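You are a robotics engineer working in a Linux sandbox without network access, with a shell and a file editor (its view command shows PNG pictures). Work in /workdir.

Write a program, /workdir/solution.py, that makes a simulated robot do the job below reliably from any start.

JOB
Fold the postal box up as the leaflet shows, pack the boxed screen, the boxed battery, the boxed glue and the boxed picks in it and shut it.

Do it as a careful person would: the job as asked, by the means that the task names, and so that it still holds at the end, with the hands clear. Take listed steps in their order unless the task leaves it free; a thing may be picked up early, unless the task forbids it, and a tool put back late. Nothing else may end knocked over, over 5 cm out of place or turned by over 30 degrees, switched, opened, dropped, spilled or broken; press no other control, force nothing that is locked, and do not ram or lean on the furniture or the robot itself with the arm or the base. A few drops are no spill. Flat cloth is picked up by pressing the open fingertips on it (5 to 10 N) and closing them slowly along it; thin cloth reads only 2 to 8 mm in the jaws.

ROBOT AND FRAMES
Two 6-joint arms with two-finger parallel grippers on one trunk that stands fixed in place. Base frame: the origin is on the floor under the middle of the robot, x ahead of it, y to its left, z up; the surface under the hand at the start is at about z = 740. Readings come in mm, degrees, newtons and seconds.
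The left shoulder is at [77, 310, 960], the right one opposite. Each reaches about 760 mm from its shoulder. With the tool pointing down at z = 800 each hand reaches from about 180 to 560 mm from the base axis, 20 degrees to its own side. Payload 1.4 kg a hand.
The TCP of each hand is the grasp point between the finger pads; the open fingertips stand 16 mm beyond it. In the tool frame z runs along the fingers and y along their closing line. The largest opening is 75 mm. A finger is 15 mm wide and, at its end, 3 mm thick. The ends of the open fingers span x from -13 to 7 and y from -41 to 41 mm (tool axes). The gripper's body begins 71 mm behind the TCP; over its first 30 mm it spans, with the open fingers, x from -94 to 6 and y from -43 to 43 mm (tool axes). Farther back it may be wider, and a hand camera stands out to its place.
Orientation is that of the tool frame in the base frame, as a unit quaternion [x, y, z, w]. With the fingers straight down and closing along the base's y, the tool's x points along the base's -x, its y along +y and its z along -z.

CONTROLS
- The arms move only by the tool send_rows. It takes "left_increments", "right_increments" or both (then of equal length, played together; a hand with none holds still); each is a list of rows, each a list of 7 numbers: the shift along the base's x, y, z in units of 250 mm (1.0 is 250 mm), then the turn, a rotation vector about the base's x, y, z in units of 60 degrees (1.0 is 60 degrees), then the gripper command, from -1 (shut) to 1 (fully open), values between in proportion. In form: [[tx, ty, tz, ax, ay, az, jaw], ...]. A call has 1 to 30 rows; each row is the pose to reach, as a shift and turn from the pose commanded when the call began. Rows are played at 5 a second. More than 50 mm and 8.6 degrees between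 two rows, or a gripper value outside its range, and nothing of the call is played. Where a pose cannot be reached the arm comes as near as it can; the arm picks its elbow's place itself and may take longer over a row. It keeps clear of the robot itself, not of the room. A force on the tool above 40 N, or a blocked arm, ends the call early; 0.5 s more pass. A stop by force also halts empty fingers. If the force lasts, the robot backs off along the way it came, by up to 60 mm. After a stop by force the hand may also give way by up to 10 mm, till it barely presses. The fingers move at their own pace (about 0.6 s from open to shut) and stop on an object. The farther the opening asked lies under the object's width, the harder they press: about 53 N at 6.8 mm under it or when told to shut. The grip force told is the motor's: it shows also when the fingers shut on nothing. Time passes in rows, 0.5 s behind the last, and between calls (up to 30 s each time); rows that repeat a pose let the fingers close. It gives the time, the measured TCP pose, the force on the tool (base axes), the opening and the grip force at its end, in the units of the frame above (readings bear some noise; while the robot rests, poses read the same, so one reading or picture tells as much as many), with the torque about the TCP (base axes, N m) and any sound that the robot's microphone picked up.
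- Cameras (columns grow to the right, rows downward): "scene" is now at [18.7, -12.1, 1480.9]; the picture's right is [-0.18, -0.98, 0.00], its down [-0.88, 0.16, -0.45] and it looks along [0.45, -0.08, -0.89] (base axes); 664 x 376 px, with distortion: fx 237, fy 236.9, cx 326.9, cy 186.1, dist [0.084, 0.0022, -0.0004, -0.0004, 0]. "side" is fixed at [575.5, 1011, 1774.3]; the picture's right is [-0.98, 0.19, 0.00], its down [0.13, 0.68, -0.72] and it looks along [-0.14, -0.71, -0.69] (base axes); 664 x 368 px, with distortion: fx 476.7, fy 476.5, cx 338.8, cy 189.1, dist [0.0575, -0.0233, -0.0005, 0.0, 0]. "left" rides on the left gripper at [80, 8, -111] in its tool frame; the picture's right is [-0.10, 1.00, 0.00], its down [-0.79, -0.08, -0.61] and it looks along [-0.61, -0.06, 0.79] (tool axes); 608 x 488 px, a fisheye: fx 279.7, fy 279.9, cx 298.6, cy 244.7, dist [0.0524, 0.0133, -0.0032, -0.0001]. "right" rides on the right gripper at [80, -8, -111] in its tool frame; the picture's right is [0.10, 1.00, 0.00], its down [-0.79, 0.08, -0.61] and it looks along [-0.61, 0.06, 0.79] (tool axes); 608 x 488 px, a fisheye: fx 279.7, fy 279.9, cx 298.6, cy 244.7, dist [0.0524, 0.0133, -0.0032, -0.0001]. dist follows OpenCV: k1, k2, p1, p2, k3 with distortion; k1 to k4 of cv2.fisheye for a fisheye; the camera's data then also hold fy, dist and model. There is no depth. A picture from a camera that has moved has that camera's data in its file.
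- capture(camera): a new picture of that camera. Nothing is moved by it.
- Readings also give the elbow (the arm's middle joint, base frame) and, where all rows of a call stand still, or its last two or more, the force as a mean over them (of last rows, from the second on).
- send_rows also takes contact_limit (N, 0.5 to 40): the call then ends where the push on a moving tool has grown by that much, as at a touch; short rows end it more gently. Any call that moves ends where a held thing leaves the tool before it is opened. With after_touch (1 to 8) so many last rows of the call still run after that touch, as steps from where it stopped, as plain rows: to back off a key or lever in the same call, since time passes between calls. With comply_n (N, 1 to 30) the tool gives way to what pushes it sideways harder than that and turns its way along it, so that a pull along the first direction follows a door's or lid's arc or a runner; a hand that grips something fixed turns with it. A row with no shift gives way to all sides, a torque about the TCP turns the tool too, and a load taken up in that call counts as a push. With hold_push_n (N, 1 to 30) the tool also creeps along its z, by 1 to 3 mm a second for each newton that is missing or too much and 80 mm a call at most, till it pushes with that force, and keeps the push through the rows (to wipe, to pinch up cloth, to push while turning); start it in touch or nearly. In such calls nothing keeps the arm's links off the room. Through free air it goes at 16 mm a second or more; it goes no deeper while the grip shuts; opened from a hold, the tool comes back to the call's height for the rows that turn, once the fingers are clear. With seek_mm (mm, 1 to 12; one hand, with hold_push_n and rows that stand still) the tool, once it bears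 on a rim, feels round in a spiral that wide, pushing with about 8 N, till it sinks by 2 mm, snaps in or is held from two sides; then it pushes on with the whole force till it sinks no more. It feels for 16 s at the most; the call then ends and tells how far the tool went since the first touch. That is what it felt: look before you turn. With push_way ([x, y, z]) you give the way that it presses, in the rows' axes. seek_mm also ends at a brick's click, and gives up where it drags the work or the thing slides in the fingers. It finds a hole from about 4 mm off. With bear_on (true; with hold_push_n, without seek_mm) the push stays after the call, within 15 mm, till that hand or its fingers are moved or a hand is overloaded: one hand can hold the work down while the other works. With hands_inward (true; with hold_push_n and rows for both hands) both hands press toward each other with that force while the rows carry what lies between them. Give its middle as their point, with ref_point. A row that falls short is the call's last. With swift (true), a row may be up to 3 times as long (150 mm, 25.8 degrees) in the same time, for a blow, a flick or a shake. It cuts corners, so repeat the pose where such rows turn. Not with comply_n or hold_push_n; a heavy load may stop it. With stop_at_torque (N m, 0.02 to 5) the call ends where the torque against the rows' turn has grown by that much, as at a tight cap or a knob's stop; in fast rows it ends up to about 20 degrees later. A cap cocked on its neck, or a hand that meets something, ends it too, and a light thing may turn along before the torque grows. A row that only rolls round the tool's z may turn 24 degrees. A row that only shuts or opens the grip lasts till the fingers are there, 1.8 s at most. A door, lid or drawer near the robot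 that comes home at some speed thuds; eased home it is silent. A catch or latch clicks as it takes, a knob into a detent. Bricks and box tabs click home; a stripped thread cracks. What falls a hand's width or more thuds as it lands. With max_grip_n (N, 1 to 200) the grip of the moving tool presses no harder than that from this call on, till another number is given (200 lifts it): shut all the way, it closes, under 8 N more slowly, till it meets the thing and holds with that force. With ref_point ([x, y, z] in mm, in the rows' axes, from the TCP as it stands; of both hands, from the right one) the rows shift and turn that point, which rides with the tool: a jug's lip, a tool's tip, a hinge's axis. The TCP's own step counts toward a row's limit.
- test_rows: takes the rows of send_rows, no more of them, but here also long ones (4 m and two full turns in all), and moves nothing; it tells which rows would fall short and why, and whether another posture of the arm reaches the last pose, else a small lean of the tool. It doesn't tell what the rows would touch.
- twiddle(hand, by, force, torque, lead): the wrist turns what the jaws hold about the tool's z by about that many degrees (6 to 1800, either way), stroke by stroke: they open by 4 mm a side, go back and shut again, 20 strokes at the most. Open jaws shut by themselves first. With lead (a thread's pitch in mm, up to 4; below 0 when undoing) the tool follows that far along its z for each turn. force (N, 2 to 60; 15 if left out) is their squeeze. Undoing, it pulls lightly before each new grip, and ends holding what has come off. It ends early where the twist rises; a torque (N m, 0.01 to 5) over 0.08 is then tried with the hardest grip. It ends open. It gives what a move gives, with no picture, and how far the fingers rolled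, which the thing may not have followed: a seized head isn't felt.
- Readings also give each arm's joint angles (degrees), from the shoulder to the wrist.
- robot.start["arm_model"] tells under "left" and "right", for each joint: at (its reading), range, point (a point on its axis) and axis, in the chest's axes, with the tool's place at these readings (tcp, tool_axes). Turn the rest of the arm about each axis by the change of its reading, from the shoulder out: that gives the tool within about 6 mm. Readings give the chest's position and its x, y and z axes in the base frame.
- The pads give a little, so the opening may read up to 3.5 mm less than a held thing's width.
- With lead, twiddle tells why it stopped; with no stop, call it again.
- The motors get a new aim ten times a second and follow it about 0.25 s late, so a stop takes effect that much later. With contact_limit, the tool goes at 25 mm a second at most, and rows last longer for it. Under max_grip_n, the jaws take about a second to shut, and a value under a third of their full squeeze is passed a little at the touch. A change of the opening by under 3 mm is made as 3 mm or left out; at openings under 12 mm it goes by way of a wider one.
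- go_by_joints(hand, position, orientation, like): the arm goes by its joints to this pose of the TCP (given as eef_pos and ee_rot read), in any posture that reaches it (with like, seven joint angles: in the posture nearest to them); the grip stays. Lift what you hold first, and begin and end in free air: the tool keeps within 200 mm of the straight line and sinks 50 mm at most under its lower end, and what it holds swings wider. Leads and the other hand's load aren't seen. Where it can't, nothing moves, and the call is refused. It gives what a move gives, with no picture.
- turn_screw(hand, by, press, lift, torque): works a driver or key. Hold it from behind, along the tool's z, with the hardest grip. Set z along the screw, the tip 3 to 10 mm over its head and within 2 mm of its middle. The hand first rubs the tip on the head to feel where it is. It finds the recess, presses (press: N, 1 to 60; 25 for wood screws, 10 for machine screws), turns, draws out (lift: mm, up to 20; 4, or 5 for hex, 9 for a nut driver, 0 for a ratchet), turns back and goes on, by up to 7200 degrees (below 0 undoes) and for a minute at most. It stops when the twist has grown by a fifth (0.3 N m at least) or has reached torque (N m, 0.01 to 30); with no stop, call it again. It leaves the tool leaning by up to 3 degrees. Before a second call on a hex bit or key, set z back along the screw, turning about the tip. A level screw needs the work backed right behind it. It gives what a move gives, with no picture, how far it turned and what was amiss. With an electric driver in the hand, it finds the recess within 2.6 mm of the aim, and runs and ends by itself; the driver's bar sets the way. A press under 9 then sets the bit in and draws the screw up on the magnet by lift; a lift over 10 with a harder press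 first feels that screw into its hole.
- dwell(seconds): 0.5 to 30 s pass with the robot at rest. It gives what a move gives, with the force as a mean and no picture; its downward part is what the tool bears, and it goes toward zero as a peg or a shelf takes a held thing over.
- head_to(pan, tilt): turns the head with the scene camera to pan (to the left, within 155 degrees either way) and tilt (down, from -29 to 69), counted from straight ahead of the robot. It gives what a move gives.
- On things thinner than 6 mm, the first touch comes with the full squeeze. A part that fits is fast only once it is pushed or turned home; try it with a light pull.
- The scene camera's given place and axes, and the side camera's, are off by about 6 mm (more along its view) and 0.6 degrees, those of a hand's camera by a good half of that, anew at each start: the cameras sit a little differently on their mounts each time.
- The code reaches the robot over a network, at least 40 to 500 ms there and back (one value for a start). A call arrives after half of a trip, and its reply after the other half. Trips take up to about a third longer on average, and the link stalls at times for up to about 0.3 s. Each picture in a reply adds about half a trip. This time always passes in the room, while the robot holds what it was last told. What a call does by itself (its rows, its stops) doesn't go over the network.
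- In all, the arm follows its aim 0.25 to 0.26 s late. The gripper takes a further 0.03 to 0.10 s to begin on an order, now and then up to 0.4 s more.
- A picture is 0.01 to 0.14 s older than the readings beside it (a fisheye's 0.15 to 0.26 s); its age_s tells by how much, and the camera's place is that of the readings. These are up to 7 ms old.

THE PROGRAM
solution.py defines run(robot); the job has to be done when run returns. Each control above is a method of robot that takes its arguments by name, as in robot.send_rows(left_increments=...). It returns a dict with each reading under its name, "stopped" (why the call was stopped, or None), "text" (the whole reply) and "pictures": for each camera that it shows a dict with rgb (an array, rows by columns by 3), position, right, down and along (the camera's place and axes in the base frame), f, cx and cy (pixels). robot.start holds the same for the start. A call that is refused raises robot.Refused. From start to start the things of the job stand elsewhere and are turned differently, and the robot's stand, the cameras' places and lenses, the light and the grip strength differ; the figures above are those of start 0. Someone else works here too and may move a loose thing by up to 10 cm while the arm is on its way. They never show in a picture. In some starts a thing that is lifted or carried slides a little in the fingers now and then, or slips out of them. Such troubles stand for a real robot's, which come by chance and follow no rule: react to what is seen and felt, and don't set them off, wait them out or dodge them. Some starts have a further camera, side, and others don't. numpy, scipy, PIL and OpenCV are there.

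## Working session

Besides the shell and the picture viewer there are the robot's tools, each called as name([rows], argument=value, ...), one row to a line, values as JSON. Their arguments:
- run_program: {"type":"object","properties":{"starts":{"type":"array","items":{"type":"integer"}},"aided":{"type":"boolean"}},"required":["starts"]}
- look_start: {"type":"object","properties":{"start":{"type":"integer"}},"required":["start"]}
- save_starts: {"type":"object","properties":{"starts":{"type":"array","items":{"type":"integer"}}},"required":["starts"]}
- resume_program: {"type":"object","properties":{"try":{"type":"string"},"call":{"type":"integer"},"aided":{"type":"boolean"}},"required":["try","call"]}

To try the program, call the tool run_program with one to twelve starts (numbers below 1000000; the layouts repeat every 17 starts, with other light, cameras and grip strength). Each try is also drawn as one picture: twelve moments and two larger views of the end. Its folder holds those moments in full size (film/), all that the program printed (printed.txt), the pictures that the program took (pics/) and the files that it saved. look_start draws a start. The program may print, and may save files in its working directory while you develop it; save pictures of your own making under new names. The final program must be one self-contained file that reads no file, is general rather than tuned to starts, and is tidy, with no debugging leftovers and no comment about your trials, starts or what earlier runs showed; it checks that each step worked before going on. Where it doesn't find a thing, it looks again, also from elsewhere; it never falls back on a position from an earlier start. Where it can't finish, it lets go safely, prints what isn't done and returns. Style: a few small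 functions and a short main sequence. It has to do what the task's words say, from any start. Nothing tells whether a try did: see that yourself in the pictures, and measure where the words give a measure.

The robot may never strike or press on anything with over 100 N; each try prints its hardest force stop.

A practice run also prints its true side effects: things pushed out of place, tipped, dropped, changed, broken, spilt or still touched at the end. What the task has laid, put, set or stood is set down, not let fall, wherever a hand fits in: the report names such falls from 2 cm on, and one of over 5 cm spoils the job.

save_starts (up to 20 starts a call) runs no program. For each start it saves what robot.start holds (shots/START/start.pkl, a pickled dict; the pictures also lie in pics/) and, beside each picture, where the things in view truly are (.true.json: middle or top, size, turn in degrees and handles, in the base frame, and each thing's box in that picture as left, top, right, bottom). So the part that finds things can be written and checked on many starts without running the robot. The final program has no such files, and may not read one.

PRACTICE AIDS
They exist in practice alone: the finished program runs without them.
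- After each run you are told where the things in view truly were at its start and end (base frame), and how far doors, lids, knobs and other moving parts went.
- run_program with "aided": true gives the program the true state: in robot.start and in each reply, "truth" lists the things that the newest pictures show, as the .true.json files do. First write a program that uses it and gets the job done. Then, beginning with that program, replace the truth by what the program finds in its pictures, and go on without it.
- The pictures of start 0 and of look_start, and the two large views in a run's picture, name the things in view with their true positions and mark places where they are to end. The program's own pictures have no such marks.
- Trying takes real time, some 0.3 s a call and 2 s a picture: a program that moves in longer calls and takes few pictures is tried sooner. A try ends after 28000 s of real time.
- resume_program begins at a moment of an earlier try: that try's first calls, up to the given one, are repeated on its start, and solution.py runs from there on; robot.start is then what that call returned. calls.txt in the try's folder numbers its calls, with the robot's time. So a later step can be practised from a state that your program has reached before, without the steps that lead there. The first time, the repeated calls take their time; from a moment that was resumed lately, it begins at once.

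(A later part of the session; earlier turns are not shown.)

```bash
cd /workdir/dev; wc -l p_*.py; cat p_job.py
```

```text
  265 p_arm.py
  163 p_blank.py
  137 p_box.py
   70 p_item.py
  441 p_job.py
  102 p_kin.py
   53 p_main.py
  254 p_pack.py
   93 p_see.py
 1578 total


# ---------------------------------------------------------------- working on the box

Step = collections.namedtuple('Step', 'p R opening force at', defaults=(0.0, None, None))
SIDES = {'far ': 1, 'near ': -1}
LOCKED = dict(front=90, top=94, inner=85)
# a point of the crease, the panel's length, the hand's turn, the angle to bend it to, the one it keeps, the spot to hold
Fold = collections.namedtuple('Fold', 'at length R bend rest held')
FOLDS = {'far side': Fold(vec(101.3, -40, 0), 48.7, tool(90, 28, 90), 164, 88, (-40, 68)),
         'near side': Fold(vec(-101.3, -40, 0), 48.7, tool(90, 10, 90), 161, 88, (10, 68)),
         'far wing': Fold(vec(97, 240, 0), 41, tool(-90, 20, -90), 167, 91, (-33, 144, 25)),
         'near wing': Fold(vec(-97, 240, 0), 41, tool(-90, 20, -90), 168, 91, (-33, 144, 25)),
         'flap': Fold(vec(0, 283, 0), 41, tool(0, 15, 0), 98, 50, (-33, 144, 25))}


def low_corner(R):
    """From the middle of the fingertips to their lowest corner."""
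    return R[:, 0] * np.interp(R[2, 0], (-0.1, 0.1), (6, -5))


def way_at(slope):
    """The way along a panel that has risen from the lid's flat place by an angle."""
    return vec(0, cos(slope), sin(slope))


def astride(upper, lower, on_upper=(0, 0), on_lower=(0, 0), u=-20):
    """A step with the two fingertips at given v and z, and with the forces that they press with."""
    upper, lower, on_upper, on_lower = vec(u, *upper), vec(u, *lower), vec(0, *on_upper), vec(0, *on_lower)
    span, share = upper - lower, (np.linalg.norm(on_upper) + 0.01) / (np.linalg.norm([on_upper, on_lower], axis=1).sum() + 0.02)
    R = tool(0, angle(span[2], abs(span[1])), 90 * np.sign(span[1]))
    return Step(lower + span / 2, R, np.linalg.norm(span), on_upper + on_lower, lower + share * span)


def at_rear(lean, press=0.0, push=0.0, off=0.0):
    """A step with one fingertip pressing on the lid and the other pushing on the back wall."""
    lower = vec(84 + off, 35)
    return astride(lower + 75 * vec(-cos(lean), sin(lean)), lower, (0, -press), (-push, 0))


class Job:
    """The two arms at the box: one works on the side of its front wall, the other on the side of its lid."""

    def __init__(self, rig, spot):
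        self.rig, self.box = rig, Box(spot)
        self.front, self.back = rig.arms[::self.box.side]
        self.front.end, self.back.end = -1, 1
        self.home = vec(393, 28 * self.box.side, 90 * (1 + self.box.side))
        self.overbend, self.tries = dict.fromkeys(FOLDS, 0.0), 0

    def way(self, arm, steps):
        """Steps in the box's frame as poses to ask for, with the give under each step's force made up for."""
        way = []
        for s in steps:
            p, R = self.box.pose(s.p, s.R)
            if s.force is not None:
                p, R = arm.pressing(p, R, self.box.axes @ s.force, None if s.at is None else self.box.at(s.at))
            way.append((p, R, s.opening))
        return way

    def go(self, arm, *steps, **options):
        self.rig.follow({arm: self.way(arm, steps)}, **options)

    def together(self, *pairs, **options):
        """Both hands through pairs of steps, the front hand's first."""
        self.rig.follow({arm: self.way(arm, steps) for arm, steps in zip((self.front, self.back), zip(*pairs))}, **options)

    def tip(self, arm):
        return self.box.local(arm.pose[0])

    def travel(self, arm, to, height=110, **options):
        self.rig.travel(arm, self.way(arm, [to])[0], height, **options)

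    @property
    def headroom(self):
        return max(110, self.box.on('flap', (0, 324, 0))[2] + 30)

    def other(self, arm):
        return self.back if arm is self.front else self.front

    def clear(self, arm):
        """Take a hand out of the other's way."""
        height, (_, v, z) = self.headroom if arm is self.back else 110, self.tip(arm)
        if v * arm.end < 270 or z < height:
            self.travel(arm, Step(vec(0, 280 * arm.end, max(height + 8, 150)), tool(0, 10)), height, exact=False)
        self.rig.anchor(arm)

    def park(self, arm):
        self.rig.travel(arm, parked(arm), self.headroom)
        self.rig.anchor(arm)

    def back_off(self):
        """Let go of whatever the hands hold and draw them back along their fingers."""
        for arm in self.rig.arms:
            with contextlib.suppress(Halt):
                p, R = arm.pose
                self.rig.move({arm: [(p, R, min(arm.width + 15, 75))] * 4 + [(p - 45 * R[:, 2], R)]}, step=10)
        for arm in self.rig.arms:
            with contextlib.suppress(Halt):
                self.rig.anchor(arm)
                self.park(arm)

    def hold(self, arm, u, v, lean=35, force=25, z=CARD):
        """Press the box onto the table, leaning away from the other hand; return the step without the force."""
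        p, R = vec(u, v, z), tool(0, lean, -90 * arm.end)
        self.clear(self.other(arm))
        self.travel(arm, Step(p + 20 * Z, R))
        self.go(arm, Step(p, R), Step(p, R, 0, force * (0.2 * Y * (z > CARD) - Z)), step=8, rest=1)
        return Step(p, R)

    @contextlib.contextmanager
    def holding(self, arm, *where, **how):
        held = self.hold(arm, *where, **how)
        yield
        self.clear(self.other(arm))
        self.go(arm, held, held._replace(p=held.p + 20 * Z), step=8)

    def adopt(self, box):
        self.box = self.box.changed((box.origin - self.box.origin) * [1, 1, 0], Z * (box.turn - self.box.turn), box.angles)

    def see(self, arm, *choices, least=0.55):
        """Take the box's place and shape from a hand's picture; return the picture if the box was made out."""
        view = self.rig.look(arm)
        box, share = perceive(view, self.box, choices)
        report(self, view, box, share, choices)
        if share > least:
            self.adopt(box)
            return view

    def find(self):
        """Look for the box with the head."""
        for arm in self.rig.arms:
            self.park(arm)
        view = self.rig.look()
        sprung = shapes({'back': [42], 'lid': (5, 25, 50)}) if self.box.angles['back'] > 20 else []
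        found = [search(view, self.box.changed(angles=angles), range(-40, 41, 4)) for angles in [{}, *sprung]]
        box, share = register(view, max(found, key=lambda f: f[0])[1], (), (5, 3, 2))
        report(self, view, box, share, ())
        if share > 0.4:
            self.adopt(box)

    def hover(self, arm, v, across=False):
        self.clear(self.other(arm))
        where = Step(vec(0, v - 20 * arm.end, 175), tool(-90 * arm.end)) if across else Step(vec(-15, v, 175), tool(0))
        self.travel(arm, where, exact=False, rest=2)

    def look(self, arm, v, *choices, across=False):
        """Look at the box from above v, and for it elsewhere if it is not there; return its creases' angles."""
        for shift in (0, 0, 25):
            self.hover(arm, v + shift * arm.end, across)
            if self.see(arm, *choices):
                return self.box.angles
            self.find()
        raise Halt('the postal box cannot be made out')

    def pinch_up(self, arm, pivot, out, reach, R, rolls=(19, 33)):
        """Raise a flat panel: one finger stands at pivot, the other grips the panel's edge, and the hand rolls."""
        def step(roll, span, opening, force=None):
            T = rot(np.cross(out, Z) * roll)
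            return Step(pivot + T @ (out * span / 2 - low_corner(R)), T @ R, opening, force, pivot + out * span * 0.35 * (roll < 0))

        span, flat = reach + 5, -3
        landed = step(flat, span, span)
        self.travel(arm, landed._replace(p=landed.p + 35 * Z))
        for roll, grip in zip(rolls, (14, 10)):
            self.go(arm, landed, step(flat, span, span, -22 * Z), step=8)
            note(self, arm, f'landed')
            self.go(arm, step(flat, span, 0, -22 * Z), rest=5, max_grip_n=grip)
            note(self, arm, f'closed')
            width = arm.width
            pivot = pivot + out * ((self.tip(arm) - step(flat, width, 0).p) @ out)
            self.go(arm, *[step(a, width, width - 8, -24 * Z) for a in (0, roll / 2, roll)], step=8)
            note(self, arm, f'roll {roll} w {width:.1f}')
            span, flat = width + 6, -1
            self.go(arm, *[step(a, span, span, -12 * Z) for a in (roll, roll, roll / 2, 0)], step=8)
            landed = step(flat, span, span)
        self.go(arm, landed, landed._replace(p=landed.p + 35 * Z), step=8)

    def push_over(self, arm, name, at, length, R, last):
        """Fold a panel past upright with the inner face of one open finger; at is a point of its crease."""
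        out = PANELS[name][1]
        R = rot(np.cross(out, Z) * -8) @ R

        def step(a, pushing=True, off=0):
            along, up = out * cos(a) + Z * sin(a), Z * cos(a) - out * sin(a)
            p = at + (Z - up) * CARD / 2 + out * off + (along * (length - 11) if a > 90 else along * length - Z * 11)
            p[2] = max(p[2], 1.5)
            force = up * np.interp(a, (60, 100), (4.2, 5.3)) - along * np.interp(a, (45, 70), (5, 0))
            force *= (a - first) / (last - first) if first > 60 else 1
            force = force - Z * np.interp(a, (135, 144, 160) if 'side' in name else (165, 172, 185), (0, 8, 18))
            middle = p - low_corner(R) - R[:, 1] * np.sign(R[:, 1] @ out) * 37.5
            return Step(middle, R, 75, force if pushing else None, p)

        first = self.box.angles[name]
        self.travel(arm, step(first, False, 8), 70)
        self.go(arm, step(first, False), *map(step, np.r_[np.arange(first, last, 4), last]), step=8, rest=2)
        note(self, arm, 'pushed')
        back = [step(a, False) for a in np.linspace(last, last / 2 - 10, 6)]
        self.go(arm, *back, back[-1]._replace(p=back[-1].p + 50 * Z), step=12)

    def is_folded(self, name):
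        """Whether a side wall, a wing or the flap has been folded far enough."""
        fold, choices = FOLDS[name], shapes({name: range(0, 101, 2)})
        if 'side' in name:
            ears = tuple(ear for ear in PANELS if PANELS[ear][0] == name)
            choices = shapes({name: range(0, 41, 2), ears: [0]}) + shapes({name: range(60, 101, 2), ears: range(-48, 1, 8)})
        arm, v = (self.front, -60) if 'side' in name else (self.back, 240)
        return self.look(arm, v, choices, across=name != 'flap')[name] > fold.rest - 4.5 - self.tries

    def fold(self, name):
        """Lift a panel's edge off the table and bend it over so far that it springs back to its place."""
        fold, out = FOLDS[name], PANELS[name][1]
        arm = self.front if 'side' in name else self.back
        if self.box.angles[name] < 35:
            self.pinch_up(arm, fold.at - 12.5 * out + CARD * Z, out, fold.length + 12.5, fold.R)
            self.box.angles[name] = 14
            self.is_folded(name)
        else:
            self.overbend[name] += min(fold.rest - self.box.angles[name], 8)
        with self.holding(self.other(arm), *fold.held):
            self.push_over(arm, name, fold.at, fold.length, fold.R, min(fold.bend + self.overbend[name], 172))
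        self.box.angles.update({ear: -40 for ear in PANELS if PANELS[ear][0] == name}, **{name: fold.rest})

    def turn_ear(self, arm, side, ear):
        """Take an ear by its faces from above and turn it inward, well past its place; return whether it was in the jaws."""
        name, wall, s = side + ear, side + 'side', SIDES[side]

        def step(a, opening, turned=None, upright=89):
            p = self.box.changed(angles={name: a, wall: upright}).on(name, (s * 131, arm.end * (PANELS[name][2] + 46), 1.5))
            return Step(p, tool(arm.end * s * ((a if turned is None else turned) - 90)), opening)

        def around(turned):
            outer = step(first - 12 - (turned - first) / 3, 60, turned, self.box.angles[wall])
            return outer._replace(p=outer.p - 30 * vec(s * cos(turned), arm.end * sin(turned), 0))

        first = max(self.box.angles[name], -42)
        reached = lambda to: arm.margin(*self.box.pose(to.p, to.R)) > 2
        turned = next((a for a in np.arange(max(first, -15), 90) if reached(around(a))), 0)
        start = next((a for a in np.arange(turned, 90) if reached(step(a - 5, 0, a))), 0)
        self.travel(arm, around(turned), 80)
        self.go(arm, step(start - 5, 14, start), step=6)
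        self.go(arm, step(start - 5, 0, start), rest=2, max_grip_n=15)
        note(self, arm, 'gripped')
        held = arm.width > 0.8
        for part in ((start, 90), (90, 163)):
            self.go(arm, *[step(a, 0) for a in np.linspace(*part, 8)], step=10, rest=2)
            note(self, arm, f'turned {part[1]}')
        back = step(88, 24)
        self.go(arm, *[step(a, 0) for a in np.linspace(163, 95, 6)], back, back, back._replace(p=back.p + 50 * Z))
        return held

    def ears_are_in(self, ear):
        arm = self.front if 'front' in ear else self.back
        self.look(arm, 60 * arm.end, *(shapes({side + ear: range(-60, 111, 2)}) for side in SIDES), across=True)
        return not self.ears_out(ear)

    def ears_out(self, ear):
        least = (82 if 'front' in ear else 85) - 2.5 * self.tries
        return [side for side in SIDES if self.box.angles[side + ear] < least]

    def turn_ears(self, ear):
        arm = self.front if 'front' in ear else self.back
        with self.holding(self.other(arm), -15, -70 * arm.end):
            for side in self.ears_out(ear):
                self.box.angles[side + ear] = 85 if self.turn_ear(arm, side, ear) else -40

    def roll_front(self, u=-15):
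        """Raise the front wall and fold its top and the inner wall over with one finger while the other backs it."""
        arm = self.front

        def step(front, over, under, force, squeeze=0):
            top = np.interp(over, (15, 60, 100, 130), (5, 35, 68, 84))
            reach = np.interp(over, (130, 150), (15, 24))
            p = self.box.changed(angles=dict(front=front, top=top, inner=over - top)).on('inner', (u, -136 - reach, -under))
            lean = np.interp(over, (100, 130, 165), (45, 30, 0))
            R, opening = tool(0, lean, 90), 45 if over < 70 else (p[1] + 82.8) / cos(lean) + np.interp(over, (70, 130, 150), (14, 3, 0))
            return Step(p - R[:, 1] * opening / 2, R, opening - squeeze, force)

        first = self.box.angles['front']
        start = step(first, 5, 14, None)
        self.travel(arm, start._replace(p=start.p - 40 * Y), 70)
        raising = [step(a, 16, np.interp(a, (45, 70), (6, 2)), 4 * vec(0, sin(a + 16), cos(a + 16))) for a in np.linspace(first, 90, 8)]
        self.go(arm, start, *raising, step=10, rest=2)
        note(self, arm, 'raised')
        for total in ((25, 35, 45, 55, 60, 70, 80), (90, 100, 110, 120), (125, 130, 135, 140, 150)):
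            down = [step(90, a, np.interp(a, (40, 90), (2, 0)),
                         vec(0, np.interp(a, (25, 50, 80, 130, 150), (7, 5, 1, 2, 3)), -np.interp(a, (25, 60, 100, 130, 150), (5, 10, 14, 12, 5)))) for a in total]
            self.go(arm, *down, step=6, rest=2, max_grip_n=20)
            note(self, arm, f'down {total[-1]}')
        self.go(arm, Step(vec(u, -68.5, 10), tool(0), 29, vec(0, 3, -4)), step=4)
        clicks = self.rig.clicks
        for grip, push in ((30, 14), (42, 20), (50, 26)):
            self.go(arm, Step(vec(u, -76, 12), tool(0), 0, vec(0, 3, 3)), step=3, rest=6, max_grip_n=grip)
            note(self, arm, f'squeezed {grip}')
            self.go(arm, *[Step(vec(u, -77, 10), tool(0), 0, vec(0, pull, -push)) for pull in (3, -6, 10, 0)], step=4, max_grip_n=push)
            note(self, arm, 'pushed')
            if self.rig.clicks >= clicks + 2:
                break
        free = Step(vec(u, -77, 12), tool(0), 30)
        self.go(arm, free._replace(opening=0), free, free, free._replace(p=vec(u, -77, 70)), step=10)
        note(self, arm, 'opened')
        ridge = Step(vec(u, -75.5, 51), tool(0))
        self.go(arm, ridge._replace(p=ridge.p + 15 * Z), rest=4, max_grip_n=40)
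        self.go(arm, ridge, ridge._replace(force=-25 * Z), step=5, rest=2)
        note(self, arm, 'ridge')
        self.go(arm, ridge, ridge._replace(p=ridge.p + 15 * Z), step=5)
        note(self, arm, 'off')

    def scoop(self, arm, panel, edge, crease, bends, last, u=-20):
        """Slide one open finger under a raised edge and lift it until the wall at the floor stands at an angle."""
        inward, (opening, run_up) = -arm.end * Y, (75, 48) if panel == 'lid' else (60, 26)

        def step(a, gap=0.0, bends=bends):
            bent = self.box.changed(angles={crease: a, **bends})
            slope = a + sum(bends.values())
            p = bent.on(panel, (u, edge - 12 * arm.end, -np.interp(slope, (10, 40), (6, 0)) - gap))
            arc = unit(p - vec(u, 81.3 * arm.end, 0))
            force = np.cross(arc, X) * arm.end * -0.27 / np.linalg.norm(p[1:] - [81.3 * arm.end, 0]) * 1000
            force = force - arc * np.interp(slope, (30, 60), (1.5, 0))
            R = tool(0, np.interp(a, (8, 25), (60, 50)), -90 * arm.end)
            middle = vec(p[0], p[1], max(p[2], 2)) + R[:, 1] * np.sign(R[2, 1]) * opening / 2
            return Step(middle, R, opening, None if gap else force)

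        first = self.box.angles[crease]
        under = step(first, 14, {name: self.box.angles[name] for name in bends})
        start = under._replace(p=under.p - run_up * inward)
        self.travel(arm, start._replace(p=start.p + 15 * Z), 130)
        self.go(arm, start, under._replace(force=1.5 * inward - Z), step=5, rest=1)
        note(self, arm, 'under')
        for part in ((first - 5, 25), (25, 50), (50, last)):
            self.go(arm, *map(step, np.linspace(*part, 8)), step=10, rest=2)
            note(self, arm, f'lifted {part[1]}')
        back = [step(a, 3) for a in np.linspace(last, 35, 6)]
        self.go(arm, *back, back[-1]._replace(p=back[-1].p - 50 * inward), step=15)

    def front_is_up(self):
        bends = ('top', 'inner')
        choices = shapes({'front': [0, *range(30, 71, 2)], bends: range(0, 17, 4)})
        return self.look(self.front, -60, choices)['front'] > 29

    def raise_front(self):
        self.pinch_up(self.front, vec(0, -121, CARD), -Y, 61.5, tool(0, 20, 0), (30, 36))
        self.box.angles.update(top=4, inner=6)
        self.look(self.front, -60, shapes({('top', 'inner'): range(0, 17)}))
        with self.holding(self.back, -25, 28):
            self.scoop(self.front, 'inner', -182.5, 'front', dict(top=14, inner=6), 88)
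        self.box.angles.update(front=49, top=6, inner=6)

    def front_is_locked(self):
        choices = shapes({'front': range(36, 91, 3), ('top', 'inner'): range(0, 71, 7)}) + [LOCKED]
        angles = self.look(self.front, -60, choices)
        return angles['front'] > 82 and angles['top'] + angles['inner'] > 165

    def lock_front(self):
        with self.holding(self.back, -25, 28):
            self.roll_front()
        self.box.angles.update({side + part: 90 for side in SIDES for part in ('side', 'front ear')}, **LOCKED)

    def lid_slope(self):
        angles = self.look(self.front, 0, shapes({'back': range(0, 49, 4), 'lid': range(0, 61, 5)}))
        return angles['back'] + angles['lid']

    def back_is_up(self):
        return self.lid_slope() > 30 and self.box.angles['back'] > 24

    def push_back_wall(self):
        """Slide the shut fingers in under the raised lid, which rides up on them, and stand the back wall up."""
        R = tool(0, 50, -90)
        arc = [Step(vec(-20, 81.3, 1.5) + 40 * way_at(a) - 3 * way_at(a + 90), R, 0, 5 * way_at(a + 90)) for a in range(20, 91, 10)]
        way = [Step(vec(-20, 290, 30), R), Step(vec(-20, 135, 12), R, 0, 2 * way_at(130)), *arc]
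        self.travel(self.back, way[0], self.headroom + 10)
        self.go(self.back, *way, step=12, rest=2)
        note(self, self.back, 'wall up')
        return way

    def raise_back(self):
        """Raise the back wall by the lid; by the wall itself where the lid's own crease has given way instead."""
        arm, raised = self.back, self.box.angles['back'] + self.box.angles['lid'] > 30
        if not raised and self.look(arm, 240, shapes({'flap': range(0, 61, 2)}))['flap'] < 15:
            self.pinch_up(arm, vec(0, 274, CARD), Y, 50, tool(0, 20, 0))
            self.box.angles['flap'] = 16
            self.look(arm, 240, shapes({'flap': range(0, 41, 2)}))
        with self.holding(self.front, -25, 10, 30, 20):
            flap = self.box.angles['flap']
            if raised:
                self.go(arm, *[step._replace(force=None) for step in self.push_back_wall()[::-1]], step=15)
            elif flap < 35:
                self.scoop(arm, 'flap', 324, 'back', dict(lid=14, flap=max(flap, 10)), 91)
            else:
                self.scoop(arm, 'lid', 283, 'back', dict(lid=17), 91)
            self.box.angles.update(back=38, lid=max(self.box.angles['lid'], 5), flap=max(flap, 20))

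    def lay_back(self):
        """Press the raised lid back onto the table, where its wings and flap can be folded."""
        def step(share, gap=0.0, force=0.0):
            bent = self.box.changed(angles={name: share * self.box.angles[name] for name in ('back', 'lid')})
            return Step(bent.on('lid', (-20, 180, CARD + gap)), tool(0, 10), 0, -force * bent.folding('lid')[0][:, 2])

        with self.holding(self.front, -25, 10, 30, 15):
            self.travel(self.back, step(1, 25), 210)
            self.go(self.back, *[step(share, 0, 2.5) for share in np.linspace(1, 0, 8)], step(0, 0, 12), step=10, rest=3)
            self.go(self.back, step(0), step(0.25), step(0.5, 20), step=10)
            self.box.angles.update(back=4, lid=2)

    def lower_lid(self):
        """Push the lid over till it is a third open, and stay on it with the other finger behind the back wall."""
        held, away = self.hold(self.front, -15, -66, 50, 18, 48), vec(-20, -135, 80)
        self.push_back_wall()
        over = [astride((v, z), (v + 0.64 * span, z - 0.77 * span), push) for v, z, span, push in
                ((84, 64, 15, (-5, 0)), (72, 88, 45, (-4, -1)), (52, 94, 68, (-3, -2.5)))]
        self.go(self.back, *over, at_rear(45, 4.5, 2), at_rear(45, 4.5), step=6, rest=2)
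        note(self, self.back, 'lid over')
        self.go(self.front, held, held._replace(p=held.p + vec(0, -15, 12)), held._replace(p=away), Step(away + 70 * Z, held.R, 50), step=12, rest=2)
        self.box = ajar(self.rig.look(self.front), self.box)
        log(f'[{self.rig.robot.n}] ajar', self.box.origin, self.box.angles['lid'], self.box.angles['flap'], true_box(self.rig.robot.truth), {k: v for k, v in true_angles(self.box, self.rig.robot.truth).items() if k in ('lid', 'flap') or 'wing' in k})
        if self.box.angles['lid'] < 49:
            raise Halt('a wing of the lid is caught')

    def tuck_flap(self):
        """One finger bends the flap in and draws it down behind the inner wall; the other keeps it at its distance."""
        v, z = self.box.on('flap', (0, 311, 0))[1:]
        self.go(self.front, *[astride((v + dv, z + dz), (v + dv - 22, z + dz - 60)) for dv, dz in ((-45, 25), (0, 15), (0, 0))], step=10, rest=2)
        self.together((astride((-72, 108), (-92, 50), (1.5, -1.5)), at_rear(44, 1.5, 1.5)),
                      (astride((-66, 97), (-88, 40), (2.5, -1)), at_rear(42, 1.5, 2.5)),
                      (astride((-59.5, 92), (-82.8, 36), (3.5, -1), (3, 0)), at_rear(38, 1.5, 6)),
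                      (astride((-60.5, 81), (-82.8, 33), (3.5, -1), (3, -1)), at_rear(33, 1.5, 6)),
                      (astride((-62.5, 68), (-82.8, 30), (3.5, -1), (3, -1)), at_rear(28, 2, 6)),
                      (astride((-65.5, 54), (-82.8, 28), (3.5, -2), (3, -1)), at_rear(22, 3, 6)), step=7, rest=2)
        note(self, self.front, 'tucked')
        if self.tip(self.front)[2] > 44:
            raise Halt('the flap has missed its way in')
        free = astride((-85, 58), (-100, 32))
        self.together((free, at_rear(16, 6)), step=4, rest=2)
        top = at_rear(12, off=5)
        self.go(self.back, at_rear(10, 12, off=5), step=4, rest=4)
        self.together((free._replace(p=free.p - 20 * Y), top), (free._replace(p=free.p + vec(0, -50, 70)), top._replace(p=top.p + 70 * Z)), step=10)

    def shut(self):
        self.lower_lid()
        self.tuck_flap()
        self.box.angles.update(back=88, lid=94, flap=85)
```

resume_program(try="072_start38", call=202, aided=true)

```text
start 38: the program ran to its end; ended at 650 s after 68 calls; force stops 1, the hardest at 41 N; side effects: kit box is still touched; kit box front is still touched; kit box roll is still touched; picture: runs/073_start38/film.png
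truly, at the start (base frame, mm): postal box middle [442.0, 70.0, 741.0], turned 1.0 degrees; boxed screen middle [383.0, 589.0, 749.0], turned -129.0 degrees; postal box inside top [442.0, 72.0, 743.0], turned 1.0 degrees; boxed battery middle [559.0, 423.0, 749.0], turned 71.0 degrees; boxed glue middle [348.0, -207.0, 750.0], turned 172.0 degrees; boxed picks middle [528.0, -240.0, 748.0], turned -135.0 degrees; postal box left front ear middle [319.0, -40.0, 741.0], turned to -0.0 degrees (shut 90.0, open 0.0); postal box left side middle [316.0, 67.0, 741.0], turned to 0.0 degrees (shut 90.0, open 0.0); postal box left lid wing middle [322.0, 277.0, 741.0], turned to 0.0 degrees (shut 90.0, open 0.0); postal box front wall middle [445.0, -36.0, 741.0], turned to -0.0 degrees (shut 90.0, open 0.0); postal box wall top middle [445.0, -63.0, 741.0], turned to -0.0 degrees (shut 90.0, open 0.0); postal box left back ear middle [314.0, 173.0, 741.0], turned to 0.0 degrees (shut 90.0, open 0.0); postal box inner wall middle [446.0, -90.0, 741.0], turned to 0.0 degrees (shut 90.0, open 0.0); postal box lid middle [437.0, 276.0, 741.0], turned to 0.0 degrees (shut 90.0, open 0.0); postal box back wall middle [440.0, 176.0, 741.0], turned to -0.0 degrees (shut 90.0, open 0.0); postal box lid flap middle [435.0, 372.0, 741.0], turned to 0.0 degrees (shut 90.0, open 0.0)
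truly, at the end (base frame, mm): postal box middle [384.0, -22.0, 741.0], turned -1.0 degrees; boxed screen middle [383.0, 589.0, 749.0], turned -129.0 degrees; postal box inside top [384.0, -20.0, 743.0], turned -1.0 degrees; boxed battery middle [559.0, 423.0, 749.0], turned 71.0 degrees; boxed glue middle [342.0, -348.0, 750.0], turned 90.0 degrees; boxed picks middle [320.0, -425.0, 748.0], turned -91.0 degrees; postal box wall top middle [383.0, -63.0, 770.0], turned to 67.7 degrees (shut 90.0, open 0.0); postal box front wall middle [383.0, -85.0, 757.0], turned to 140.5 degrees (shut 90.0, open 0.0); postal box inner wall middle [383.0, -40.0, 758.0], turned to -1.3 degrees (shut 90.0, open 0.0); postal box back wall middle [385.0, 84.0, 741.0], turned to 0.0 degrees (shut 90.0, open 0.0); postal box left side middle [258.0, -20.0, 742.0], turned to 0.2 degrees (shut 90.0, open 0.0); postal box left back ear middle [259.0, 60.0, 769.0], turned to 86.0 degrees (shut 90.0, open 0.0); postal box left front ear middle [257.0, -94.0, 770.0], turned to 99.2 degrees (shut 90.0, open 0.0); postal box right front ear middle [508.0, -97.0, 770.0], turned to 99.3 degrees (shut 90.0, open 0.0); postal box right side middle [509.0, -24.0, 742.0], turned to 0.2 degrees (shut 90.0, open 0.0); postal box right back ear middle [510.0, 56.0, 769.0], turned to 85.6 degrees (shut 90.0, open 0.0)
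truly, parts that move: postal box left front ear turns from 90 (shut) to 0 (open) degrees: -0 at the start, -76.9 to 167.8 on the way, 99.2 at the end; postal box left side turns from 90 (shut) to 0 (open) degrees: 0 at the start, 0 to 160.9 on the way, 0.2 at the end; postal box left lid wing turns from 90 (shut) to 0 (open) degrees: 0 at the start, 0 to 0.1 on the way, 0.1 at the end; postal box front wall turns from 90 (shut) to 0 (open) degrees: -0 at the start, -0.9 to 141.9 on the way, 140.5 at the end; postal box wall top turns from 90 (shut) to 0 (open) degrees: -0 at the start, -0 to 95.5 on the way, 67.7 at the end; postal box left back ear turns from 90 (shut) to 0 (open) degrees: 0 at the start, -76.9 to 162.1 on the way, 86 at the end; postal box inner wall turns from 90 (shut) to 0 (open) degrees: 0 at the start, -5.2 to 7.5 on the way, -1.3 at the end; postal box lid turns from 90 (shut) to 0 (open) degrees: 0 at the start, -0.1 to 0.1 on the way, -0 at the end
```

```bash
cd /workdir/dev; cat e37.py; W=220 ./lg; ls /workdir/runs/073_start38/pics | head -50
```

```text
NOTES = True
_go = Job.go
def go(self, arm, *steps, **options):
    if sys._getframe(1).f_code.co_name == 'roll_front' and options.get('max_grip_n') == 20 and options.get('step') == 6:
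        for s in steps:
            _go(self, arm, s, **dict(options, rest=0))
            p, R = arm.pose
            tips = [self.box.local(p + k * R[:, 1] * arm.width / 2)[1:] for k in (-1, 1)]
            note(self, arm, f'{s.p[1:]} tips {tips[0]} {tips[1]}', [self.back, self.front])
    else:
        _go(self, arm, *steps, **options)
Job.go = go
def main(robot, state):
    first, job, packer = state; rig = job.rig; rig.robot = robot
    job.front_is_locked()
    job.lock_front()
    job.front_is_locked()
073_start38
[204] look r [392.6 -22.5] -0.5 q0.90 | 385,-24,742 -1 t0 | front 43/43 top 5/8 inner 5/2
[210] raised: tip [-16.4 -91.9  57.6] F [ 0.5 -1.8 -0.4] w 44.8 g 0 | 385,-25,741 -1 t0 | top 10 inner 2 front 90 NBE 86 NFE 90 NS 84 FFE 90 FBE 86 FS 84
[213] [-92.6  55.2] tips [-104.8   39.2] [-73.7  70.9]: tip [-15.8 -89.3  55.1] F [ 0.5 -3.8  0.5] w 44.4 g 0 | 385,-25,741 -1 t0 | top 14 inner 5 front 91 NBE 86 NFE 91 NS 84 FFE 91 FBE 86 FS 84
[216] [-89.3  54.2] tips [-106.7   34.3] [-74.8  65.2]: tip [-15.8 -90.8  49.7] F [ 0.5 -5.5  2.7] w 44.4 g 0 | 385,-25,741 -1 t0 | top 16 inner 5 front 91 NBE 86 NFE 97 NS 84 FFE 98 FBE 86 FS 84
[219] [-86.   52.6] tips [-106.4   30.5] [-74.   60.7]: tip [-16.3 -90.2  45.6] F [-0.1 -7.3  4.7] w 44.4 g 0 | 385,-25,741 -1 t0 | top 18 front 92 inner 5 NBE 86 NFE 109 NS 84 FFE 111 FBE 86 FS 84
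[222] [-82.9  50.2] tips [-104.9   28.6] [-72.2  59.2]: tip [-16.6 -88.5  43.9] F [ 0.1 -7.   9.1] w 44.8 g 0 | 385,-25,741 -1 t0 | top 21 front 93 inner 6 NBE 86 NFE 120 NS 82 FBE 86 FFE 128 FS 83
[225] [-81.6  48.9] tips [-103.1   28. ] [-70.4  58.7]: tip [-16.6 -86.8  43.3] F [ 0.7 -5.8  8.9] w 44.8 g 0 | 385,-25,741 -1 t0 | top 22 front 95 inner 6 NBE 86 NFE 123 NS 78 FBE 86 FFE 145 FS 82
[228] [-77.9  46.8] tips [-98.3  27.1] [-67.7  56.3]: tip [-16.8 -83.   41.7] F [ 1.6 -6.3 11.9] w 42.3 g 1 | 385,-25,741 -1 t0 | top 25 front 98 inner 8 NBE 86 NFE 129 NS 74 FBE 89 FFE 149 FS 79
[231] [-76.4  43. ] tips [-95.   24.4] [-64.5  54.2]: tip [-16.8 -79.7  39.3] F [ 0.8 -5.4 14.1] w 42.7 g 3 | 385,-25,741 -1 t0 | top 28 front 101 inner 8 NBE 86 NFE 137 NS 71 FBE 91 FFE 150 FS 75
[232] down 80: tip [-16.8 -79.7  39.3] F [ 0.8 -5.4 14.1] w 42.7 g 3 | 385,-25,741 -1 t0 | top 28 front 101 inner 8 NBE 86 NFE 138 NS 71 FBE 92 FFE 150 FS 75
[235] [-75.2  39.3] tips [-91.7  22.4] [-61.5  52.6]: tip [-16.6 -76.6  37.5] F [ 0.8 -3.6 14.1] w 42.7 g 4 | 385,-25,741 -1 t0 | top 31 front 104 inner 7 NBE 86 NFE 144 NS 69 FBE 93 FFE 151 FS 71
[238] [-74.3  36.2] tips [-88.6  19.8] [-58.4  50.4]: tip [-16.6 -73.5  35.1] F [-1.  -2.3 15.1] w 43.0 g 5 | 385,-25,741 -1 t0 | top 38 front 106 inner 7 NBE 86 NFE 148 NS 67 FBE 95 FFE 151 FS 68
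[241] [-73.9  35.8] tips [-83.1  23.9] [-55.5  48.6]: tip [-16.5 -69.3  36.2] F [ 0.6 -2.5 13.1] w 37.1 g 4 | 385,-25,741 -1 t0 | top 43 front 109 inner 6 NBE 86 NFE 150 NS 63 FBE 95 FFE 151 FS 64
[244] [-73.7  35.2] tips [-79.3  28.6] [-54.4  47.8]: tip [-16.5 -66.9  38.2] F [-0.5 -0.8 12. ] w 31.5 g 3 | 385,-25,741 -1 t0 | top 41 front 111 inner 6 NBE 86 NFE 150 NS 60 FBE 93 FFE 150 FS 60
[245] down 120: tip [-16.5 -66.9  38.2] F [-0.5 -0.8 12. ] w 31.5 g 3 | 385,-25,741 -1 t0 | top 41 front 111 inner 6 NBE 86 NFE 150 NS 60 FBE 93 FFE 150 FS 60
[248] [-73.7  35. ] tips [-76.3  30. ] [-52.8  47. ]: tip [-16.3 -64.6  38.5] F [ 1.6  0.3 11.4] w 29.0 g 4 | 385,-25,741 -1 t0 | top 41 front 114 inner 5 NBE 86 NFE 153 NS 57 FBE 88 FFE 153 FS 57
[251] [-73.6  34.7] tips [-73.9  31.1] [-51.5  46. ]: tip [-16.3 -62.7  38.5] F [ 1.   0.8 11.8] w 26.9 g 4 | 385,-25,741 -1 t0 | top 40 front 116 inner 5 NBE 86 NFE 155 NS 54 FBE 86 FFE 155 FS 54
[254] [-73.   33.1] tips [-72.5  31.3] [-49.2  44.6]: tip [-16.3 -60.9  38. ] F [ 0.4 -0.1 13.8] w 26.9 g 3 | 385,-25,741 -1 t0 | top 40 front 118 inner 5 NBE 86 NFE 156 NS 52 FBE 86 FFE 158 FS 52
[257] [-72.4  31.3] tips [-70.9  31.8] [-46.9  43.4]: tip [-16.8 -58.9  37.6] F [-0.6 -0.7 12. ] w 26.6 g 2 | 385,-25,741 0 t0 | top 41 front 121 inner 5 NBE 86 NFE 159 NS 49 FBE 86 FFE 159 FS 49
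[260] [-71.9  27.4] tips [-66.8  32.9] [-43.9  40.4]: tip [-17.1 -55.3  36.6] F [-0.7 -2.7 13. ] w 24.1 g 2 | 385,-25,741 0 t0 | top 49 front 124 inner 5 NBE 86 NFE 160 NS 44 FBE 86 FFE 160 FS 44
[261] down 150: tip [-17.1 -55.3  36.6] F [-0.7 -2.7 13. ] w 24.1 g 2 | 385,-25,741 0 t0 | top 48 front 125 inner 5 NBE 86 NFE 158 NS 43 FBE 86 FFE 158 FS 43
[264] squeezed 30: tip [-16.7 -52.8  28.6] F [ 1.9  0.1 23.3] w 15.4 g 26 | 385,-25,741 0 t0 | top 96 front 127 inner -3 NBE 86 NFE 167 NS 34 FBE 86 FFE 167 FS 34
[267] pushed: tip [-19.2 -49.8  18.1] F [ 0.2  4.2 29.6] w 15.0 g 13 | 385,-25,741 0 t0 | top 71 front 142 inner -5 NBE 86 NFE 99 FFE 99 FBE 86
[269] squeezed 42: tip [-16.1 -47.8  25.8] F [ 0.4  1.5 15.3] w 12.6 g 44 | 385,-25,741 0 t0 | top 77 front 138 inner -4 NBE 86 NFE 99 NS 5 FFE 99 FBE 86 FS 5
   [270] stopped: stopped in row 16 (right hand): the force on the tool passed its limit at 41 N (the readings are from after the stop); the commanded pose is now the measured one
  File "solution.py", line 1755, in main
    job.lock_front()
  File "solution.py", line 1186, in lock_front
    self.roll_front()
  File "solution.py", line 1125, in roll_front
    self.go(arm, *[Step(vec(u, -77, 10), tool(0), 0, vec(0, pull, -push)) for pull in (3, -6, 10, 0)], step=4, max_grip_n=push)
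  File "solution.py", line 1750, in go
    _go(self, arm, *steps, **options)
  File "solution.py", line 892, in go
    self.rig.follow({arm: self.way(arm, steps)}, **options)
  File "solution.py", line 274, in follow
    raise (Slipped if 'left the tool' in stopped else Halt)(stopped)
<run_path>.Halt: stopped in row 16 (right hand): the force on the tool passed its limit at 41 N (the readings are from after the stop); the commanded pose is now the measured one
245_right.json
245_right.png
247_right.json
247_right.png
253_right.json
253_right.png
255_left.json
255_left.png
256_right.json
256_right.png
258_left.json
258_left.png
259_right.json
259_right.png
262_left.json
262_left.png
263_right.json
263_right.png
265_left.json
265_left.png
266_right.json
266_right.png
268_left.json
268_left.png
269_right.json
269_right.png
271_left.json
271_left.png
272_right.json
272_right.png
274_left.json
274_left.png
275_right.json
275_right.png
276_right.json
276_right.png
278_left.json
278_left.png
279_right.json
279_right.png
281_left.json
281_left.png
282_right.json
282_right.png
284_left.json
284_left.png
285_right.json
285_right.png
287_left.json
287_left.png
```

View /workdir/runs/073_start38/film.png

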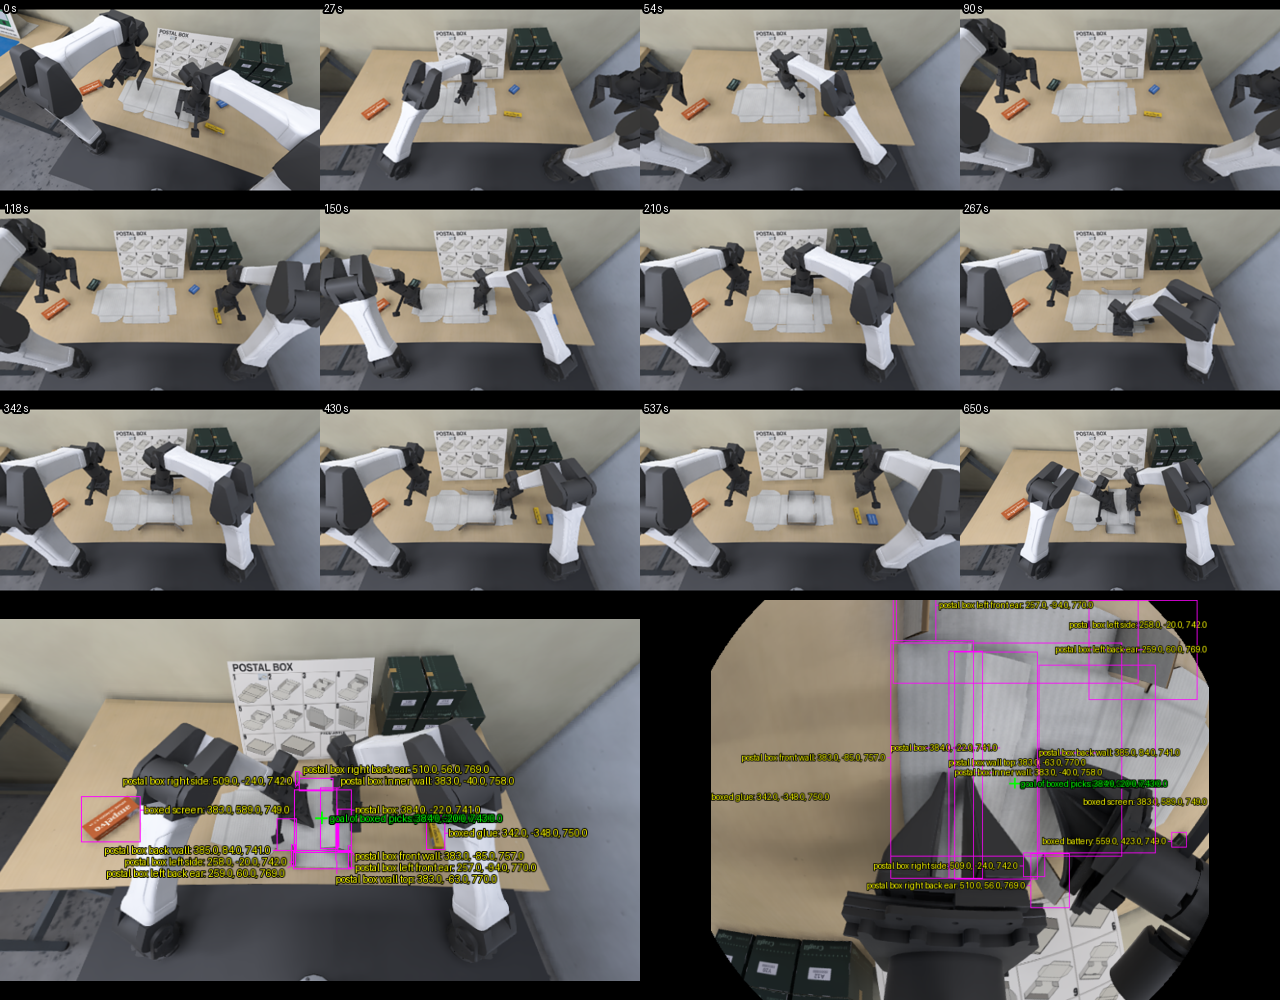

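```bash
cd /workdir/dev; cat hist.py; for s in 34 35 36 37 38 39 40 41 42 43 44 45; do echo "== $s"; ./py hist.py 072_start$s Sl Sr 2>&1 | cut -c1-420 | head -4; done
```

```text
"""hist.py run names...: true angles over the pictures, when they change"""
import sys, pickle
from lib import SHORT
V = pickle.load(open(f'/workdir/runs/{sys.argv[1]}/views.pkl', 'rb'))
for name in sys.argv[2:]:
    last, out = None, []
    for e in V:
        for t in e['truth'] or []:
            if 'now' in t and SHORT[t['name'][11:]] == name and (last is None or abs(t['now'] - last) > 1.2):
                last = t['now']; out.append(f"{e['n']}:{last:.0f}")
    print(name, *out)
== 34
Sl 7:0 77:19 89:84 217:91
Sr 5:0 103:19 115:85 215:90
== 35
Sl 5:0 99:18 111:84 259:90
Sr 5:0 137:19 149:79 160:90 234:88 257:90
== 36
Sl 5:0 99:18 111:85 251:90
Sr 5:0 125:18 137:83 148:90
== 37
Sl 5:0 88:18 100:85 247:90
Sr 5:0 114:18 126:81 137:90
== 38
Sl 5:0 116:17 128:84 223:77 257:85 297:89
Sr 5:0 90:17 102:84 223:79 257:85 297:89
== 39
Sl 5:0 89:22 101:86 228:91
Sr 3:0 115:21 127:86 228:90
== 40
Sl 3:0 162:15 174:84
Sr 7:0 89:1 101:76 113:80 137:82
== 41
Sl 5:0 127:21 139:85 242:90
Sr 7:0 101:22 113:86 244:91
== 42
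Sl 5:0 103:21 115:85 238:89
Sr 5:0 129:18 141:85 238:89
== 43
Sl 5:0 140:75 164:78 175:79
Sr 5:0 89:2 101:84 128:76 140:82 215:84
== 44
Sl 7:0 121:17 133:85 269:90
Sr 5:0 147:22 159:84 269:90
== 45
Sl 5:0 136:15 148:82 159:90 233:89 259:90
Sr 7:0 110:18 122:85 259:90
```

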